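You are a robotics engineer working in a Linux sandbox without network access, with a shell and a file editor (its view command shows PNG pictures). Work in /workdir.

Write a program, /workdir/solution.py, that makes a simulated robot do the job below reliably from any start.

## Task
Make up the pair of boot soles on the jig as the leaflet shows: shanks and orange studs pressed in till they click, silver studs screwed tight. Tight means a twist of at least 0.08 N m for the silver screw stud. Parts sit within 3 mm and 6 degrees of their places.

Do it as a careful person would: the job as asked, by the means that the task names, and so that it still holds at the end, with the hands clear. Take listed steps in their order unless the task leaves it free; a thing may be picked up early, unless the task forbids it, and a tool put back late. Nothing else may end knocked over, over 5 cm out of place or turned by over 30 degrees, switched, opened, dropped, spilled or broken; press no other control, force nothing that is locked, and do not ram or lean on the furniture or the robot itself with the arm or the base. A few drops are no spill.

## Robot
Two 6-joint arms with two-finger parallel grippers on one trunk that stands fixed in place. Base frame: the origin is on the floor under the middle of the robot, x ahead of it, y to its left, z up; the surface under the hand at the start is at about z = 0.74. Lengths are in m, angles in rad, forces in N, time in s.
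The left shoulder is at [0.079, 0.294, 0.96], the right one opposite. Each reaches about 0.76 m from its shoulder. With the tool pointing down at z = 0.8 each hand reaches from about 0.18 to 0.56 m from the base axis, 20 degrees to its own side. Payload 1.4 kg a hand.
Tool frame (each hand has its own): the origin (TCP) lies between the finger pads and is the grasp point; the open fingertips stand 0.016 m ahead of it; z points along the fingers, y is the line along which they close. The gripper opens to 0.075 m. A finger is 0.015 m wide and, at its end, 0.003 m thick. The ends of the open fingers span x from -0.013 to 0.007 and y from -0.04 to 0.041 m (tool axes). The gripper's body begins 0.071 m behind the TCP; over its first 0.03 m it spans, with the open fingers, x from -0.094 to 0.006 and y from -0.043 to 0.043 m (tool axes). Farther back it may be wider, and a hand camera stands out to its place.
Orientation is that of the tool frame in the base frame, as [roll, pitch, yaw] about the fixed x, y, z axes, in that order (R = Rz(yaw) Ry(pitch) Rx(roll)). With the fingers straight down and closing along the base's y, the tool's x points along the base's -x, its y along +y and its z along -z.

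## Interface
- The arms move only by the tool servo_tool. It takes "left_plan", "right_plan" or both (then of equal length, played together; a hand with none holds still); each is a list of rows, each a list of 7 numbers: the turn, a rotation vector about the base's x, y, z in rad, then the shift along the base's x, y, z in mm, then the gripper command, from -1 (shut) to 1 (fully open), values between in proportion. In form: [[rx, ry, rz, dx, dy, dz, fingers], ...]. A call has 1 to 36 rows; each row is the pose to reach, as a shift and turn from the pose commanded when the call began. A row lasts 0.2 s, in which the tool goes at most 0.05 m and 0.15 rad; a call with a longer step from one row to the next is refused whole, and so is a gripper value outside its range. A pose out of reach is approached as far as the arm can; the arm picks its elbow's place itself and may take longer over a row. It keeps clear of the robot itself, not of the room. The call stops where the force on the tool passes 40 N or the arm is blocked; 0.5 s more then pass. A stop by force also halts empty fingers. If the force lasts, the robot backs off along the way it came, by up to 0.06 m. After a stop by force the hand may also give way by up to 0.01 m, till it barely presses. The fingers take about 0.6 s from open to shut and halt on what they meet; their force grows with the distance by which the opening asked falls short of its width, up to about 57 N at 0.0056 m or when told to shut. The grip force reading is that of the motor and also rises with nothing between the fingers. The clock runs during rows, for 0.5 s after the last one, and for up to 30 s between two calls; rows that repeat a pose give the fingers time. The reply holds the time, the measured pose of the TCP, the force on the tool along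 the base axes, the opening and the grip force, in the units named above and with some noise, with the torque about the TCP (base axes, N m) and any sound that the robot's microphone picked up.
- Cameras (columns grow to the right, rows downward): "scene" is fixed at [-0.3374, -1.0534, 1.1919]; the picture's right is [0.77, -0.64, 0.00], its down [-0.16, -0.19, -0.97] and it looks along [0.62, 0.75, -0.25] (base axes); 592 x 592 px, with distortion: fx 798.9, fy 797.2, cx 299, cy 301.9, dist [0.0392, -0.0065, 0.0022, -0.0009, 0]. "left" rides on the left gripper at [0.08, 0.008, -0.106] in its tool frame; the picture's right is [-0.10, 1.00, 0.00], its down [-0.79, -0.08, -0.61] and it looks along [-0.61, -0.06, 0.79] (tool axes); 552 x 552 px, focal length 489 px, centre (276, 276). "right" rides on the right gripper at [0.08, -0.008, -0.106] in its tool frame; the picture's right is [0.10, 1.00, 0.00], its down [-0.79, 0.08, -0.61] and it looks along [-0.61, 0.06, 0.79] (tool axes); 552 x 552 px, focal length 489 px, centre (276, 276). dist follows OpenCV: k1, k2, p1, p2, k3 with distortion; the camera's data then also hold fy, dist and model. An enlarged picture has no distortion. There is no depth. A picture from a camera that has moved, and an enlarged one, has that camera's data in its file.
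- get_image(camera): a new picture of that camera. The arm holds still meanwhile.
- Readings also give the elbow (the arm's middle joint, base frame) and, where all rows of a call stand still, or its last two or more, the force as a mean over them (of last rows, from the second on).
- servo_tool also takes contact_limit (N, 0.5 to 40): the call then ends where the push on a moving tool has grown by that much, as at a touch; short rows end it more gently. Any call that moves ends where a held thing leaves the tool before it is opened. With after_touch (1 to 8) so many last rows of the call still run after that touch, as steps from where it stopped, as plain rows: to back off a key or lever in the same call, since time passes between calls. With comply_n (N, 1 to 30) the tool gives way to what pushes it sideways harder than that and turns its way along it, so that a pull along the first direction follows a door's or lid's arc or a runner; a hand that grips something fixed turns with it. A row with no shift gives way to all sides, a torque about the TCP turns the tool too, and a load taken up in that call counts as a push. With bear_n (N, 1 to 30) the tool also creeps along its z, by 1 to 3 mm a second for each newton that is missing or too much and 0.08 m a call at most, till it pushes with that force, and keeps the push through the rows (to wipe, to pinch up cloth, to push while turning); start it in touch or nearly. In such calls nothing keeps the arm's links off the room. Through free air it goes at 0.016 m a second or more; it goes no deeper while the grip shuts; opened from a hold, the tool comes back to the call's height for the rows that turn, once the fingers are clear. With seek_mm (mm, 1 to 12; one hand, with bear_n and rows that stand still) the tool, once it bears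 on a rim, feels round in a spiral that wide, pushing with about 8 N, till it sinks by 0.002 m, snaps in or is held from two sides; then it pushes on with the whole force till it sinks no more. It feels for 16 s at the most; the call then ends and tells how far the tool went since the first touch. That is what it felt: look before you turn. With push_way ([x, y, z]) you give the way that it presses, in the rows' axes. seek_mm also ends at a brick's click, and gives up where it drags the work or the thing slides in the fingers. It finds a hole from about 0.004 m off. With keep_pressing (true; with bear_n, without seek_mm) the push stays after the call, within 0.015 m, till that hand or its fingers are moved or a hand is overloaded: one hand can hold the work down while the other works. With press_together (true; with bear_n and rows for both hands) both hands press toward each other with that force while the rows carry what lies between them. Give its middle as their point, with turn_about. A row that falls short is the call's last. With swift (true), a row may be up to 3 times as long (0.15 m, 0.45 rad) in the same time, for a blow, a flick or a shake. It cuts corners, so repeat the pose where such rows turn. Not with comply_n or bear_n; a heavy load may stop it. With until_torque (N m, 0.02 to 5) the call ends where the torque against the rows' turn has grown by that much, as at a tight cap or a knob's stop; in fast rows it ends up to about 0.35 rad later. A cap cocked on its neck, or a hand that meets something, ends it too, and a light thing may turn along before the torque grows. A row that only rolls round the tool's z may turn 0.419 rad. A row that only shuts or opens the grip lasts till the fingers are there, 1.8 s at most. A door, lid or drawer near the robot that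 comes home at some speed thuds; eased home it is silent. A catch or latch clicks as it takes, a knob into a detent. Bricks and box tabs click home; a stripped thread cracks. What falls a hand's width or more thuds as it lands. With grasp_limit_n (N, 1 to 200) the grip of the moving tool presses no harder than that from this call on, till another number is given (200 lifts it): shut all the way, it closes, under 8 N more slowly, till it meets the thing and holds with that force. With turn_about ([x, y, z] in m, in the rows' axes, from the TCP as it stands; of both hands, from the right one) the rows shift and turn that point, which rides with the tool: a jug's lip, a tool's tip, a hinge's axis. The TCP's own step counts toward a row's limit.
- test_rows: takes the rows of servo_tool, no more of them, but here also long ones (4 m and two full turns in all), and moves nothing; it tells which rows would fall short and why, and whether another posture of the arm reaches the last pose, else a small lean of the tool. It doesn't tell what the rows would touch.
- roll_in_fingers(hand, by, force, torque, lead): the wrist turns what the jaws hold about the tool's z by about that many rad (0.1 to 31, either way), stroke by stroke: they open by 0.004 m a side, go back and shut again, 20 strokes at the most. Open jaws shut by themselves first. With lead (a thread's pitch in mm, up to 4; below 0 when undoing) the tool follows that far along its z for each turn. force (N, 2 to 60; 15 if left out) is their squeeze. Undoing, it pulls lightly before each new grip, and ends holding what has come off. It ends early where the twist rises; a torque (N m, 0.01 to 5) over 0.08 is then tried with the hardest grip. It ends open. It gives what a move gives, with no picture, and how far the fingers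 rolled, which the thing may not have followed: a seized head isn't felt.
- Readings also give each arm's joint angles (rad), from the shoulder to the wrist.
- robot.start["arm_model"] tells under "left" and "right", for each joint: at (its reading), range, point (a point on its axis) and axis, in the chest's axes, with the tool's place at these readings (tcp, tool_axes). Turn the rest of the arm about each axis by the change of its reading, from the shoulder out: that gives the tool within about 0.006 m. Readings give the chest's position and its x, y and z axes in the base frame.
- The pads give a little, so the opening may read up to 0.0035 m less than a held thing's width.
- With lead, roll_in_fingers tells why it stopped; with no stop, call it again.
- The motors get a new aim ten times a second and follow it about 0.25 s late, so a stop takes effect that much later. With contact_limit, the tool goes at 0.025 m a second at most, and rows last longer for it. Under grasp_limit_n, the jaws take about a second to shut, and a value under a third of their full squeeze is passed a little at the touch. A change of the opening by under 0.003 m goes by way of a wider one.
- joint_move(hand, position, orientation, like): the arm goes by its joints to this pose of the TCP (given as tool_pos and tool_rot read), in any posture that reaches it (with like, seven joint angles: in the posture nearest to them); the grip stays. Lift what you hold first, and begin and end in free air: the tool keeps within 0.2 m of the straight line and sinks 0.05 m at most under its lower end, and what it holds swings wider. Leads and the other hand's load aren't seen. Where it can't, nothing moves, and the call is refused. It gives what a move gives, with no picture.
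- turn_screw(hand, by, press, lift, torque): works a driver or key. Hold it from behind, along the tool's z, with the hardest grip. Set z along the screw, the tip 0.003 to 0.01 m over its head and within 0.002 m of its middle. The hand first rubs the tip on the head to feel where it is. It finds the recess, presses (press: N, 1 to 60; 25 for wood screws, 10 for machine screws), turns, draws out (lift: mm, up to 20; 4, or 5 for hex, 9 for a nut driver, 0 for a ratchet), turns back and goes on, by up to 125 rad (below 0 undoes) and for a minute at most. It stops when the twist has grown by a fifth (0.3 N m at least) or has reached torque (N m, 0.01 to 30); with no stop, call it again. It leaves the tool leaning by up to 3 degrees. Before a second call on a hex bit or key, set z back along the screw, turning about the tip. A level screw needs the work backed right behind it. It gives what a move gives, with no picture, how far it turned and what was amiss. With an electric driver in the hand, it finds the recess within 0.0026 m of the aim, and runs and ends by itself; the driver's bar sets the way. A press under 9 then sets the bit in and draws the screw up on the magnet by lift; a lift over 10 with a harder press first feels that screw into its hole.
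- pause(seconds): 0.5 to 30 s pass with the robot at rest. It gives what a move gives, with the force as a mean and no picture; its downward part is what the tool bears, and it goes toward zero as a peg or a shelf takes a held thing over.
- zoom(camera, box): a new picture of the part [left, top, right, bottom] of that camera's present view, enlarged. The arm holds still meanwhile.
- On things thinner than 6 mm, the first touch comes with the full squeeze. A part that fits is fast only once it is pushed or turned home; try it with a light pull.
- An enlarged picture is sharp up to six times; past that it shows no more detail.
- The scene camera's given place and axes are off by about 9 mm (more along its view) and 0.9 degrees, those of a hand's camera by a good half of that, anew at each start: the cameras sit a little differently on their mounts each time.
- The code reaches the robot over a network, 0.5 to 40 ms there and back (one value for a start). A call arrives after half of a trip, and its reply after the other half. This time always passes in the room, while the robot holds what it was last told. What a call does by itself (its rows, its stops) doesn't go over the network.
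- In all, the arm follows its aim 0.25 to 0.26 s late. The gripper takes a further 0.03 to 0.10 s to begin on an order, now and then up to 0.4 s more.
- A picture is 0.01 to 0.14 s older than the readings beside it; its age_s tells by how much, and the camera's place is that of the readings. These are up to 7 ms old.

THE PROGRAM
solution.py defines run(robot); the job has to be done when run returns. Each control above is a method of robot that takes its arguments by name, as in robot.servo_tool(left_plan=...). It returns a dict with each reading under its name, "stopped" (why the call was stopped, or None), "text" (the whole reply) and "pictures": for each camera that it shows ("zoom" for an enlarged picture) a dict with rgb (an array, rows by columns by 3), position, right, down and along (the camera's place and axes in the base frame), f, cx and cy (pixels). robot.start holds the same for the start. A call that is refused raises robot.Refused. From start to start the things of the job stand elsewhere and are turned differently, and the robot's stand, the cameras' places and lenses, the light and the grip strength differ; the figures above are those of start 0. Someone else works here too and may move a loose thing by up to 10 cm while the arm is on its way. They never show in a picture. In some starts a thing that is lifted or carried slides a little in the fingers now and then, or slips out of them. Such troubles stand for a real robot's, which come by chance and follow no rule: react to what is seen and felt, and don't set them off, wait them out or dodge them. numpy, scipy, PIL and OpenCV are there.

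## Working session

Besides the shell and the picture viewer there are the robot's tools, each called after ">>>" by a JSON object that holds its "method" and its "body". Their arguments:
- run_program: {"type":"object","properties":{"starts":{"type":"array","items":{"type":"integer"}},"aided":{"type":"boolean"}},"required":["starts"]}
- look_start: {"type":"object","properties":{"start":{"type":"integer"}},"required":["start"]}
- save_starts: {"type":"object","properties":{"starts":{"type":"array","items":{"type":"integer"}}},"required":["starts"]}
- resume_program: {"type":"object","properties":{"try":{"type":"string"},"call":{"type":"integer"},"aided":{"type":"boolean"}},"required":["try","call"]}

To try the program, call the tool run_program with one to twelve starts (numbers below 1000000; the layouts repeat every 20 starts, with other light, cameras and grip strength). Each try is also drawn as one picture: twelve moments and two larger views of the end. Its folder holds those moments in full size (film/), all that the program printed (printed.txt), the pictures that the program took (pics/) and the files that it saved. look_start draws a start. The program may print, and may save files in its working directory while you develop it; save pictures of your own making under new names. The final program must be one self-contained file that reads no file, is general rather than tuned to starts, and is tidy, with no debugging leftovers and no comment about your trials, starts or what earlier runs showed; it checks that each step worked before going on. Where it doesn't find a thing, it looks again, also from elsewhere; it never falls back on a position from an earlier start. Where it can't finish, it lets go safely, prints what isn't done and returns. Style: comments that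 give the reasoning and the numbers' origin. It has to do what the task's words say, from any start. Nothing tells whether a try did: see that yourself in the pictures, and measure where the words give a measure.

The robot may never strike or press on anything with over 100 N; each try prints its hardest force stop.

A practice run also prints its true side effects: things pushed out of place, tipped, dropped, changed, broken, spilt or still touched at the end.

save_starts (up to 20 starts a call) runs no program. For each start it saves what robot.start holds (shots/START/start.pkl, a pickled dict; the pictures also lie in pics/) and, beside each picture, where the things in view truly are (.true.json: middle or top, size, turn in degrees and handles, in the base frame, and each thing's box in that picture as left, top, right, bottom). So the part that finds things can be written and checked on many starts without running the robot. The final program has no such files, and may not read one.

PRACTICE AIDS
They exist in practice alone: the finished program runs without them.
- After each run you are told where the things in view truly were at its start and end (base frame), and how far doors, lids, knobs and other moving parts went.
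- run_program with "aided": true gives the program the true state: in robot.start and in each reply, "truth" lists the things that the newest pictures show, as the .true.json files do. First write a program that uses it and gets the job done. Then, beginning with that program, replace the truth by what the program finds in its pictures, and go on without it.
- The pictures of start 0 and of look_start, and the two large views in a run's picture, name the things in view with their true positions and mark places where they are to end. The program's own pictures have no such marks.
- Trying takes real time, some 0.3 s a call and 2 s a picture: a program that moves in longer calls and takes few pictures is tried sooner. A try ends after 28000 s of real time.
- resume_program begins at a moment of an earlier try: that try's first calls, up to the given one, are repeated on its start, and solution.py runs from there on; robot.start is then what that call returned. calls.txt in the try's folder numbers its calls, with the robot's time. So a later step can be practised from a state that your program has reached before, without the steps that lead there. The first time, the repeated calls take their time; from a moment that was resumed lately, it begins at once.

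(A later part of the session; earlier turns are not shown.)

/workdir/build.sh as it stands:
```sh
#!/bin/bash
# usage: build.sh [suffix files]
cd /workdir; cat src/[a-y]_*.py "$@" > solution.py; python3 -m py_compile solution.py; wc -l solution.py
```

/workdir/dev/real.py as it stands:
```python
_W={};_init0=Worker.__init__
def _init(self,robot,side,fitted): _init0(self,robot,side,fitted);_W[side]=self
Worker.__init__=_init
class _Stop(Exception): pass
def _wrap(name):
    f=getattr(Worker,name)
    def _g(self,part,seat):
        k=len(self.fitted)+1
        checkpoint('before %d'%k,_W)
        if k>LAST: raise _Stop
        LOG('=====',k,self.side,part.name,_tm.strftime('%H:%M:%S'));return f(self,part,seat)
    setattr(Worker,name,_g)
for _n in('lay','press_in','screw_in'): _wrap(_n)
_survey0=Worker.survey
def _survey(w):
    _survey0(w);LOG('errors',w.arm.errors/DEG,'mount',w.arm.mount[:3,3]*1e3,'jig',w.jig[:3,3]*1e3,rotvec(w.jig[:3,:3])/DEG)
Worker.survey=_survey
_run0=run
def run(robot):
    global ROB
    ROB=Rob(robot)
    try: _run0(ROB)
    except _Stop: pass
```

```bash
cd /workdir && cat src/c_vision.py
```

```text
# ---------------------------------------------------------------- pictures

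class View:
    """One picture, the camera's pose as the arm believes it, and what hides the scene in it."""

    def __init__(self, picture, camera):
        self.picture, self.rgb = picture, np.asarray(picture["rgb"])
        self.f = picture["f"]
        self.centre = np.array([picture["cx"], picture["cy"]], float)
        self.camera = camera
        self.hidden = np.zeros(self.rgb.shape[:2], np.uint8)
        self.channels = {}

    def channel(self, name):
        """Ratios of colours, as logarithms: they change little with the light."""
        if name not in self.channels:
            colour = np.log(self.rgb.astype(np.float32) + 12)
            r, g, b = colour.transpose(2, 0, 1)
            self.channels[name] = np.ascontiguousarray({
                "blue": b - r, "orange": r - g, "yellow": g - b, "grey": b - g, "red": r, "deep": b,
                "dark": -np.maximum(r, b), "ink": -(r + g + b) / 3, "colour": colour}[name])
        return self.channels[name]

    def project(self, T, P):
        Q = at(inv(self.camera) @ T, P)
        return Q[..., :2] / np.maximum(Q[..., 2:], 5 * MM) * self.f + self.centre

    def sample(self, image, uv, outside=np.nan):
        m = (uv - 0.5).astype(np.float32).reshape(len(uv), -1, 2)
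        values = cv2.remap(image, m, None, cv2.INTER_LINEAR, borderValue=(outside,) * 3)
        return values.reshape(uv.shape[:-1] + image.shape[2:])

    def sees(self, uv):
        return self.sample(self.hidden, uv, 255) == 0

    def hide(self, T, P, convex=True, margin=3):
        """Marks the pixels that a body covers."""
        uv = np.round(self.project(T, P)).astype(np.int32)
        uv = cv2.convexHull(uv) if convex else uv
        cv2.fillPoly(self.hidden, [uv], 255)
        cv2.polylines(self.hidden, [uv], True, 255, 2 * margin + 1)

    def ground(self, uv, z):
        """Where a pixel's ray meets the level z."""
        ray = self.camera[:3, :3] @ np.r_[(np.asarray(uv) - self.centre) / self.f, 1]
        return self.camera[:3, 3] + ray * (z - self.camera[2, 3]) / min(ray[2], -1e-3)

    def plan(self, image, z, area, cell):
        """An image laid out on the level z as seen from above; nan where it is not seen."""
        x, y = np.meshgrid(np.arange(*area[0], cell), np.arange(*area[1], cell))
        uv = self.project(np.eye(4), np.stack([x, y, np.full(x.shape, z)], -1))
        return np.where(self.sees(uv), self.sample(image, uv), np.nan)


class Marks:
    """Points on a thing's contours, with the contour's direction D at each.

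    Kind "edge": the channel is higher on the left of D, seen from the camera. Kind "line": it is
    higher on a stripe `width` wide. Kind "step": the colour changes in any way. Less contrast
    than `least` does not count."""

    def __init__(self, P, D, channel, kind, least, width=0.0):
        self.P, self.D, self.channel, self.kind, self.least, self.width = P, D, channel, kind, least, width

    def placed(self, T):
        return Marks(at(T, self.P), self.D @ T[:3, :3].T, self.channel, self.kind, self.least, self.width)

    def only(self, keep):
        return Marks(self.P[keep], self.D[keep], self.channel, self.kind, self.least, self.width)

    def beside(self, view, T, body):
        """Those marks that lie outside a convex body's silhouette."""
        hull = cv2.convexHull(view.project(T, body).astype(np.float32))
        return self.only(np.array([cv2.pointPolygonTest(hull, (float(u), float(v)), True) < -1
                                   for u, v in view.project(T, self.P)], bool))

    def lay(self, view, T):
        """The points in sight, their pixels, and the contour's outward normals there."""
        uv = view.project(T, self.P)
        t = view.project(T, self.P + self.D * 0.1 * MM) - uv
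        n = np.c_[-t[:, 1], t[:, 0]] / np.maximum(norm(t, axis=1), 1e-9)[:, None]
        ok = view.sees(uv) if len(uv) else np.zeros(0, bool)
        return self.P[ok], uv[ok], n[ok]

    def contrast(self, view, uv, n, blur):
        """How well the picture shows this kind of contour at these pixels."""
        key = (self.channel, blur)
        if key not in view.channels:
            view.channels[key] = cv2.GaussianBlur(view.channel(self.channel), (0, 0), blur)
        image = view.channels[key]
        gap = 2.5 * blur + self.width * view.f / 0.4 if self.kind == "line" else 1.5 * blur
        inner, outer = view.sample(image, uv - gap * n), view.sample(image, uv + gap * n)
        c = inner - outer
        if self.kind == "line":
            c = view.sample(image, uv) - (inner + outer) / 2 - abs(c) / 4
        elif self.kind == "step":
            c = norm(c, axis=-1)
        return np.nan_to_num(c) / self.least * view.sees(uv)

    def trace(self, view, uv, n, reach):
        """Along each normal, the offset in pixels of the best contour, and whether there is one."""
        s = np.arange(-reach - 0.5, reach + 0.6, 0.5)
        c = self.contrast(view, uv[:, None] + n[:, None] * s[:, None], n[:, None], 0.8)
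        peak = (c[:, 1:-1] >= c[:, :-2]) & (c[:, 1:-1] > c[:, 2:])
        i = 1 + np.argmax(peak * c[:, 1:-1] * (1 - 0.5 * (s[1:-1] / reach) ** 2), 1)
        rows = np.arange(len(c))
        a, b, d = c[rows, i - 1], c[rows, i], c[rows, i + 1]
        offset = s[i] + 0.25 * (a - d) / np.minimum(a - 2 * b + d, -1e-6)
        return offset, (b > 1) & peak[rows, i - 1]


class Fit:
    """A thing's pose from its contours in a view, held near a guess.

    `marks(view, T)` lists the contours; `slack` is how far the guess may be off, as three shifts
    along and three turns about the thing's own axes through `pivot`. Afterwards T is the pose and
    share the part of the contour in sight that was met.

    Blur makes every edge show up to a pixel inside or outside its place. On a part 60 pixels wide
    that would pass for 4 mm of depth, so each kind of edge has its swell as a further unknown."""

    def __init__(self, view, marks, guess, slack, pivot=(0, 0, 0), search=14):
        self.view, self.marks, self.guess, self.pivot = view, marks, guess, np.asarray(pivot, float)
        swells = [0.7 if m.kind == "edge" else 0.3 if m.kind == "step" else 0.05 for m in marks(view, guess)]
        self.slack = np.r_[slack, swells]
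        self.x = np.zeros(len(self.slack))
        self.share, self.count, self.doubt = 0.0, 0, self.slack
        if search > 4:
            self.slide(search)
        for reach in [r for r in (16, 11, 7) if r < search * 0.6] + [5, 3.5, 2.5, 2]:
            self.refine(reach)
        self.T = self.moved(self.x)

    def moved(self, x):
        return self.guess @ pose(x[:3]) @ about(self.pivot, x[3:6])

    def laid(self):
        """For each kind of contour in sight: it, its points, their pixels and normals, and its number."""
        T = self.moved(self.x)
        found = [(m, *m.lay(self.view, T)) for m in self.marks(self.view, T)]
        return [(*f, np.full(len(f[1]), k)) for k, f in enumerate(found) if len(f[1])]

    def slide(self, search):
        """Slides the whole pattern over the picture first, so that no contour takes its neighbour's place."""
        laid = self.laid()
        if not laid:
            return
        step = max(1.0, search / 12)
        g = np.arange(-12, 13) * step
        shifts = np.stack(np.meshgrid(g, g), -1).reshape(-1, 2)
        score = sum(np.clip(m.contrast(self.view, uv[:, None] + shifts, n[:, None], step), 0, 2).sum(0)
                    for m, _, uv, n, _ in laid)
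        best = shifts[np.argmax(score * (1 - 0.15 * (norm(shifts, axis=1) / search) ** 2))]
        P, uv, n, kind = (np.concatenate([f[k] for f in laid]) for k in (1, 2, 3, 4))
        self.solve(P, uv + best, n, kind, 3 * step)

    def refine(self, reach):
        laid = self.laid()
        if not laid:
            return
        traced = [m.trace(self.view, uv, n, reach) for m, _, uv, n, _ in laid]
        P, uv, n, kind = (np.concatenate([f[k] for f in laid]) for k in (1, 2, 3, 4))
        offset, ok = (np.concatenate([t[k] for t in traced]) for k in (0, 1))
        miss = self.solve(P[ok], (uv + n * offset[:, None])[ok], n[ok], kind[ok], reach / 3.5)
        self.count = int((abs(miss) < 1.2).sum())
        self.share = self.count / len(P)

    def solve(self, P, uv, n, kind, scale):
        """Gauss-Newton steps in which a point counts the less the farther it is off."""
        def misses(x):
            return ((self.view.project(self.moved(x), P) - uv) * n).sum(1) + x[6:][kind]
        for _ in range(5):
            r = misses(self.x)
            J = np.c_[np.stack([(misses(self.x + d) - r) / 1e-6 for d in np.eye(6, len(self.x)) * 1e-6], 1),
                      np.eye(len(self.x) - 6)[kind]]
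            w = 1 / (1 + (r / scale) ** 2) / (2 * scale) ** 2
            H = J.T @ (J * w[:, None]) + np.diag(self.slack ** -2.0)
            self.x = self.x - np.linalg.solve(H, J.T @ (w * r) + self.x / self.slack ** 2)
        self.doubt = np.sqrt(np.diag(inv(H)))
        return misses(self.x)


def slack(shift, lift, lean, turn):
    """Room for a fit: level and upright shifts in mm, lean and turn in degrees."""
    return [shift * MM, shift * MM, lift * MM, lean * DEG, lean * DEG, turn * DEG]


def rim(view, T, body, channel, least, kind="edge", step=2.5):
    """Marks on the silhouette of a convex body, `step` pixels apart."""
    uv = view.project(T, body).astype(np.float32)
    order = cv2.convexHull(uv, clockwise=True, returnPoints=False)[:, 0]
    run = np.r_[0, np.cumsum(norm(np.roll(uv[order], -1, 0) - uv[order], axis=1))]
    s = np.arange(step / 2, run[-1], max(step, run[-1] / 250))
    i = np.searchsorted(run, s) - 1
    a, d = body[order[i]], body[np.roll(order, -1)[i]] - body[order[i]]
    return Marks(a + d * ((s - run[i]) / np.diff(run)[i])[:, None], d / norm(d, axis=1)[:, None],
                 channel, kind, least)


def rounds(centres, radius, step):
    parts = [along(circle(radius, c[2], 96, c), step) for c in centres]
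    return np.vstack([p[0] for p in parts]), np.vstack([p[1] for p in parts])


def sole_marks(side):
    """The painted rings, the holes' mouths, the top face's edge and the foot of the side wall."""
    studs = on_sole(side, ORANGE_HOLES + SILVER_HOLES)
    rings = Marks(*rounds(studs, RING_RADIUS, 1.5 * MM), "red", "line", 0.1, 1 * MM)
    mouths = [rounds(on_sole(side, PIN_HOLES), 3.9 * MM, 1.5 * MM), rounds(studs, 3.1 * MM, 1.5 * MM),
              rounds(on_sole(side, SHANK_HOLES), 2.8 * MM, 1.5 * MM)]
    holes = Marks(np.vstack([m[0] for m in mouths]), -np.vstack([m[1] for m in mouths]), "deep", "edge", 0.2)
    P, D = along(sole_outline(side), 3 * MM)

    def marks(view, T, floor=None):
        # Where the side wall shows, the top edge is a step to darker blue, which some lights
        # wipe out, and the step to another colour lies at the wall's foot.
        wall = (np.cross(D, UP) * (at(inv(T), view.camera[:3, 3]) - P)).sum(1) > 0
        return [rings, holes, Marks(P[wall], D[wall], "deep", "edge", 0.12),
                Marks(P - np.outer(wall, UP) * SOLE_THICK, D, "blue", "edge", 0.25)]
    return marks


def silver_marks(view, T, floor=None):
    """The steel mirrors what is round it, so any change of colour counts: on the hexagon's
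    edges that face the camera, and on the cone's outline."""
    eye = at(inv(T), view.camera[:3, 3])
    P, D = along(HEXAGON, 0.8 * MM)
    foot = Marks(P, D, "colour", "step", 0.12)
    facing = (np.cross(D, UP) * (eye - P)).sum(1) > 0
    shoulder = foot.placed(pose(UP * HEXAGON_HEIGHT))
    return [foot.only(facing), shoulder.only(facing), shoulder.only(~facing).beside(view, T, SILVER_CONE),
            rim(view, T, SILVER_CONE, "colour", 0.12, "step")]


def pegged_marks(body, channel, least, pegs):
    """The outline of a body and, as far as they show over the level `floor`, of its pegs."""
    def marks(view, T, floor=np.inf):
        found = [rim(view, T, body, channel, least)]
        for place, length in pegs:
            peg = lathe([(2.8, 0), (2.8, 1.3 - length / MM), (1.5, -length / MM)]) + place
            found[0] = found[0].beside(view, T, peg)
            side = rim(view, T, peg, channel, least).beside(view, T, body)
            found.append(side.only(at(T, side.P)[:, 2] > floor))
        return found
    return marks


def bar_marks(view, T, floor=None):
    """Its outline, and the holes in the face that shows. Both faces are alike."""
    face = BAR_BODY[:, 2].max() * (at(inv(T), view.camera[:3, 3])[2] > 0)
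    P, D = rounds([(x, 0, face) for x in (-PIN_Y, PIN_Y)], 3.9 * MM, 1 * MM)
    return [rim(view, T, BAR_BODY, "yellow", 0.15), Marks(P, -D if face else D, "red", "edge", 0.15)]


def print_marks(side):
    """The outline of a sole, printed on the jig."""
    return Marks(*along(sole_outline(side), 3 * MM), "ink", "line", 0.025, 0.5 * MM).placed(
        pose([0, SIDES[side] * PIN_Y, 0]))


def plate_sides():
    P, D = along(PLATE, 4 * MM)
    return Marks(P, D, "grey", "edge", 0.08).only(abs(D[:, 0]) > 0.5)


def sight_jig(view):
    """First the grey plate, which faces the robot give or take; then its edges; then the print."""
    T = find_shape(view, view.channel("grey") > -0.22, PLATE, JIG_Z, np.arange(-40, 41, 4) * DEG)
    edges = Marks(*along(PLATE, 4 * MM), "grey", "edge", 0.08)
    T = Fit(view, lambda *_: [edges], T, slack(15, 12, 4, 4), MIDDLE, 36).T
    prints = [print_marks(side) for side in SIDES]
    fit = Fit(view, lambda *_: prints, T, slack(8, 8, 3, 3), MIDDLE, 24)
    return fit if good(fit, 200, 0.7) else None


def finger_points(opening, sign):
    return (FINGER + [0, opening / 2, 0]) * [1, sign, 1]


def finger_marks(opening):
    parts = []
    for sign in (1, -1):
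        F = finger_points(opening, sign)
        for a, b, n in zip(F, F[1:], (14, 14, 4, 8, 16)):
            t = np.linspace(0.3, 0.6, n) if n == 4 else np.linspace(0.1, 0.85, n)
            parts.append((a + t[:, None] * (b - a), np.tile(sign * (b - a) / norm(b - a), (n, 1))))
    return Marks(np.vstack([p[0] for p in parts]), np.vstack([p[1] for p in parts]), "dark", "edge", 0.15)


def hide_gripper(view, T, opening, margin=3):
    for sign in (1, -1):
        F = finger_points(opening, sign)
        root = np.array([[8 * MM, sign * (opening / 2 + 30 * MM), -66 * MM], [8 * MM, sign * opening / 2, -66 * MM],
                         [-75 * MM, sign * (opening / 2 + 2 * MM), -66 * MM]])
        pad = F[3] - UP * 27 * MM
        view.hide(T, np.vstack([F[1:5], pad, F[4] + (F[5] - F[4]) * 0.48]), margin=margin)
        view.hide(T, np.vstack([F[:2], pad, F[4] + (F[5] - F[4]) * 0.48, root]), margin=margin)
    view.hide(T, np.array([[x, y, z] for x, z in ((6, -54), (20, -85)) for y in (-90, 90)]) * MM)


def find_shape(view, mask, outline, z, yaws):
    """The pose at which a level outline best covers a colour mask and leaves its surroundings free."""
    cell, size, found = 2 * MM, 100, []
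    plan = np.nan_to_num(view.plan(mask.astype(np.float32) * 2 - 1, z, BENCH, cell)).astype(np.float32)
    for yaw in yaws:
        corners = np.round(((outline - MIDDLE) @ rot(UP * yaw).T)[:, :2] / cell + size).astype(np.int32)
        pattern = np.zeros((2 * size + 1,) * 2, np.float32)
        cv2.polylines(pattern, [corners], True, -0.7, 9)
        cv2.fillPoly(pattern, [corners], 1)
        _, score, _, (i, j) = cv2.minMaxLoc(cv2.filter2D(plan, -1, pattern, borderType=cv2.BORDER_CONSTANT))
        found.append((score, BENCH[0][0] + i * cell, BENCH[1][0] + j * cell, z, yaw))
    return flat(*max(found)[1:]) @ pose(-MIDDLE)


def find_bodies(view, mask, body, z, yaws=(0.0,)):
    """Poses, on the level z, at which a convex body's silhouette covers a blob of the mask."""
    mask = cv2.morphologyEx((mask & (view.hidden == 0)).astype(np.uint8), cv2.MORPH_OPEN, np.ones((3, 3)))
    _, labels, stats, _ = cv2.connectedComponentsWithStats(mask)

    def silhouette(T):
        hull = cv2.convexHull(np.round(view.project(T, body) - 0.5).astype(np.int32))
        return (cv2.fillPoly(np.zeros_like(mask), [hull], 1) > 0) & (view.hidden == 0)

    def middle(pixels):
        return view.ground(np.argwhere(pixels).mean(0)[::-1] + 0.5, z + body[:, 2].max() / 2)

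    def overlap(T, blob):
        drawn = silhouette(T)
        return (drawn & blob).sum() / (drawn | blob).sum()

    found = []
    for k in np.flatnonzero(stats[1:, cv2.CC_STAT_AREA] > 60) + 1:
        blob = labels == k
        centre = middle(blob)
        T = max((flat(*centre[:2], z, yaw) for yaw in yaws), key=lambda T: overlap(T, blob))
        # Perspective, and what the gripper hides, shift the middles of blob and silhouette alike.
        for _ in range(5):
            if overlap(T, blob) > 0.3:
                T = pose(centre - middle(silhouette(T))) @ T
        if overlap(T, blob) > 0.5:
            found.append(T)
    return found


def good(fit, count, share=0.6):
    return fit.count >= count and fit.share >= share


class Part:
    """A kind of loose part: its shape and looks, and how the fingers may take it.

    It is gripped across its x axis, at `waist`, where it is `width` wide, and looks the same again
    after a turn by `period`. `pins` lists where it meets what it is put on, as (point, height over
    its seat at which they meet). A part that lies free may be gripped askew by one of `skews`
    (degrees), since the closing fingers turn it, and short of its waist by one of `shifts` (mm);
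    one that stands in holes, by fingers that lean sideways by one of `rolls` (degrees)."""

    waist, middle = pose(UP * 0.7 * MM), np.zeros(3)
    pitch = 1.5         # degrees by which one picture may change its pitch in the fingers
    skews = rolls = shifts = (0,)
    turns = (0,)        # degrees by which the turn that its blob suggests may be wrong
    least_tilt = 25
    pegged = True
    sure = 0.75         # the share of its contours that a true fit meets
    top = 0.0           # height of its origin over the ground

    def __init__(self, name, body, width, period, pins, mask, marks, **more):
        self.name, self.body, self.width, self.period = name, body, width * MM, period * DEG
        self.pins, self.mask, self.marks = pins, mask, marks
        self.entered = 2 * MM
        self.__dict__.update(more)

    def hide(self, view, T):
        view.hide(T, self.body)

    def settled(self, T):
        """A measured pose, made level on the board or the table if it is nearly that."""
        for z in (BOARD_Z + self.top, TABLE_Z + self.top):
            if abs(at(T, self.middle)[2] - z) < 4 * MM and lean_of(T) < 2 * DEG:
                return flat(*T[:2, 3], z, yaw_of(T))
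        return T

    def unrolled(self, T):
        """A pose with any roll about the part's length taken out, as the closing fingers will do."""
        centre = (self.body.min(0) + self.body.max(0)) / 2
        return T @ about(centre, [-np.arctan2(T[2, 1], T[2, 2]), 0, 0])

    def footprint(self):
        hull = cv2.convexHull(self.body[:, :2].astype(np.float32), returnPoints=False)[:, 0]
        return along(self.body[hull] * [1, 1, 0], 3 * MM)[0]

    def fits_on(self, view, z, room, search, lie=np.eye(4)):
        """Fits for all parts of this kind that lie on the level z, in the pose `lie` give or take a turn."""
        found = []
        for T in find_bodies(view, self.mask(view), at(lie, self.body), z, np.arange(0, self.period, 6 * DEG)):
            fits = [Fit(view, self.marks, T @ pose(R=rot(UP * turn * DEG)) @ lie, room, search=search)
                    for turn in self.turns]
            found.append(max(fits, key=lambda fit: fit.count))
        return found

    def find(self, view):
        """The poses of all parts of this kind that stand in the board's holes."""
        return [fit.T for fit in self.fits_on(view, BOARD_Z, slack(4, 0.5, 0.1, 5), 8) if good(fit, 25)]


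class Bar(Part):
    """Shifted or fallen, it may also lie on the table or the soles, slope down from their edges,
    or stand on its own edge."""

    LIES = (np.eye(4), pose([0, 5 * MM, 9 * MM], rot([np.pi / 2, 0, 0])))

    def gaps(self, T, points):
        """How far each point is from the bar, seen from above."""
        return norm(np.maximum(abs(at(inv(T), points)[:, :2]) - self.body[:, :2].max(0), 0), axis=1)

    def find(self, view):
        fits = [fit for z in (BOARD_Z, TABLE_Z, JIG_Z + SOLE_THICK)
                for fit in self.fits_on(view, z, slack(8, 0.5, 0.1, 5), 24)]
        if fits and not good(fits[0], 25, 0.85):
            # Half its length over the board's edge, it slopes by 11 degrees; with its end on it, by 6.
            for z, slope, lie in product((BOARD_Z - 6 * MM, BOARD_Z + 8 * MM), (0, -9, 9), self.LIES):
                fits += self.fits_on(view, z, slack(8, 8, 5, 5), 24, pose(R=rot([0, slope * DEG, 0])) @ lie)
        # One picture tells height poorly, so a less likely lie must fit clearly better.
        best = None
        for fit in fits:
            best = fit if good(fit, 1.1 * best.count if best else 25) else best
        return [best.T] if best else []


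class Sole(Part):
    """Gripped at its waist, whose sides are parallel but run 3 degrees askew."""

    def __init__(self, side):
        self.outline = sole_outline(side)
        super().__init__(
            side + " sole", np.vstack([self.outline, self.outline - UP * SOLE_THICK]), 51, 360,
            list(zip(on_sole(side, PIN_HOLES), (HEEL_PIN, TOE_PIN))),
            lambda view: view.channel("blue") > 0.35, sole_marks(side), middle=MIDDLE, skews=(0, 10, 20),
            waist=pose(on_sole(side, (34, -3.8)) - UP * SOLE_THICK, rot(UP * SIDES[side] * 3 * DEG)),
            least_tilt=28, top=SOLE_THICK, pegged=False)

    def hide(self, view, T):
        for z in (0, -SOLE_THICK / 2, -SOLE_THICK):
            view.hide(T, self.outline + UP * z, convex=False)

    def sight(self, view):
        T = find_shape(view, self.mask(view), self.outline, BOARD_Z + SOLE_THICK, np.arange(-90, 90, 4) * DEG)
        fit = Fit(view, self.marks, T, slack(15, 12, 4, 4), MIDDLE, 28)
        return fit if good(fit, 300, 0.7) else None

    def find(self, view):
        fit = self.sight(view)
        return [fit.T] if fit else []


def above_ground(view, channel):
    """A channel less its middle value in the picture, which is the wood's."""
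    return view.channel(channel) - np.median(view.channel(channel)[view.hidden == 0])


# The masks' limits lie about halfway between the wood and the part.
SOLES = {side: Sole(side) for side in SIDES}
BAR = Bar("clamp bar", BAR_BODY, 18, 180, [(np.array([x, 0, 0]), HEEL_PIN - SOLE_THICK) for x in (-PIN_Y, PIN_Y)],
          lambda v: (v.channel("yellow") > 0.75) & (v.channel("orange") < 0.5), bar_marks,
          skews=range(0, 55, 3), shifts=(0, 20, 40), pegged=False)
SHANK_PEGS = [(np.array([x * MM, 0, 0]), PEG_LENGTH) for x in (-20, 20)]
SHANK = Part("shank", SHANK_BODY, 13.4, 180, SHANK_PEGS, lambda v: above_ground(v, "dark") > 0.7,
             pegged_marks(SHANK_BODY, "dark", 0.2, SHANK_PEGS), rolls=range(0, 18, 2))
ORANGE_PEG = [(np.zeros(3), ORANGE_PEG_LENGTH)]
ORANGE = Part("orange stud", ORANGE_BODY, 15, 6, ORANGE_PEG, lambda v: v.channel("orange") > 0.55,
              pegged_marks(ORANGE_BODY, "orange", 0.12, ORANGE_PEG), sure=0.6, pitch=0.3)
# The TCP lies 44 mm beside the wrist's axis and 185 mm below its middle. Leaning by 13 degrees
# puts the wrist right over the stud, so that it does the screwing nearly alone.
SILVER = Part("silver stud", SILVER_BODY, 15, 60, [(np.zeros(3), PEG_LENGTH)],
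              lambda v: (above_ground(v, "grey") > 0.07) & (above_ground(v, "dark") < 0.9), silver_marks,
              least_tilt=13, entered=0.6 * MM, sure=0.6, pitch=0.3, turns=(0, 20, 40))
```

```bash
cd /workdir && awk 'length>120' src/*.py; ./build.sh dev/harness.py dev/cfg.py dev/real.py dev/plan.py; cat dev/cfg.py; cat dev/plan.py; cat dev/stat.py | head -50
```

```text
1688 solution.py
RESUME=None;RLAST=17;LAST=17;SALT=0

_plan0=Worker.plan_grip
def _plan(self,part,T,tilt):
    out=_plan0(self,part,T,tilt);LOG('   PLAN',part.name,'turn %.0f shift %.0f'%(out[0]/DEG,out[1]/MM),np.array(out[2])/DEG);return out
Worker.plan_grip=_plan
import re,sys,glob
for run in sys.argv[1:]:
  for d in sorted(glob.glob(f'/workdir/runs/{run}*')):
    print(d);cur=None;out=[];t=0
    for l in open(d+'/dev.txt'):
        m=re.match(r'#\d+ t=([\d.]+)',l)
        if m: t=float(m[1])
        if l.startswith('====='): cur=dict(name=l[6:].strip(),miss=[],t0=t,notes=[],tilt='',held='',strokes=0);out.append(cur)
        if cur is None:
            if l.startswith('PRINT'): print('  ',l.strip())
            continue
        cur['t1']=t
        if l.startswith('   MISS'):
            m=re.search(r'(\[\[.*\]\]).*held (\[.*\]) tilt ([\d.]+)',l);p=eval(m[1]);s='('+' '.join('%.1f,%.1f,%.1f'%tuple(x) for x in p[:1] if len(p)==1 or 'shank' in l) + ' | '.join('%.1f,%.1f,%.1f'%tuple(x) for x in p if len(p)>1 and 'shank' not in l)+')'
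            if not cur['miss'] or cur['miss'][-1]!=s: cur['miss'].append(s)
            cur['tilt']=m[3];cur['held']=m[2]
        if l.startswith('PRINT'): cur['notes'].append(l[6:].strip()[:150])
        if 'until_torque' in l: cur['strokes']+=1
        if 'heard' in l and l.startswith('#') and 'snap' not in l: cur['notes'].append(l[l.index('heard'):].strip()[:40])
    for c in out: print(' ',c['name'],'%ds'%(c['t1']-c['t0']),'tilt',c['tilt'],'held',c['held'],'strokes %d'%c['strokes'] if c['strokes'] else '',' '.join(c['miss'][:14]),len(c['miss']),*c['notes'])
```

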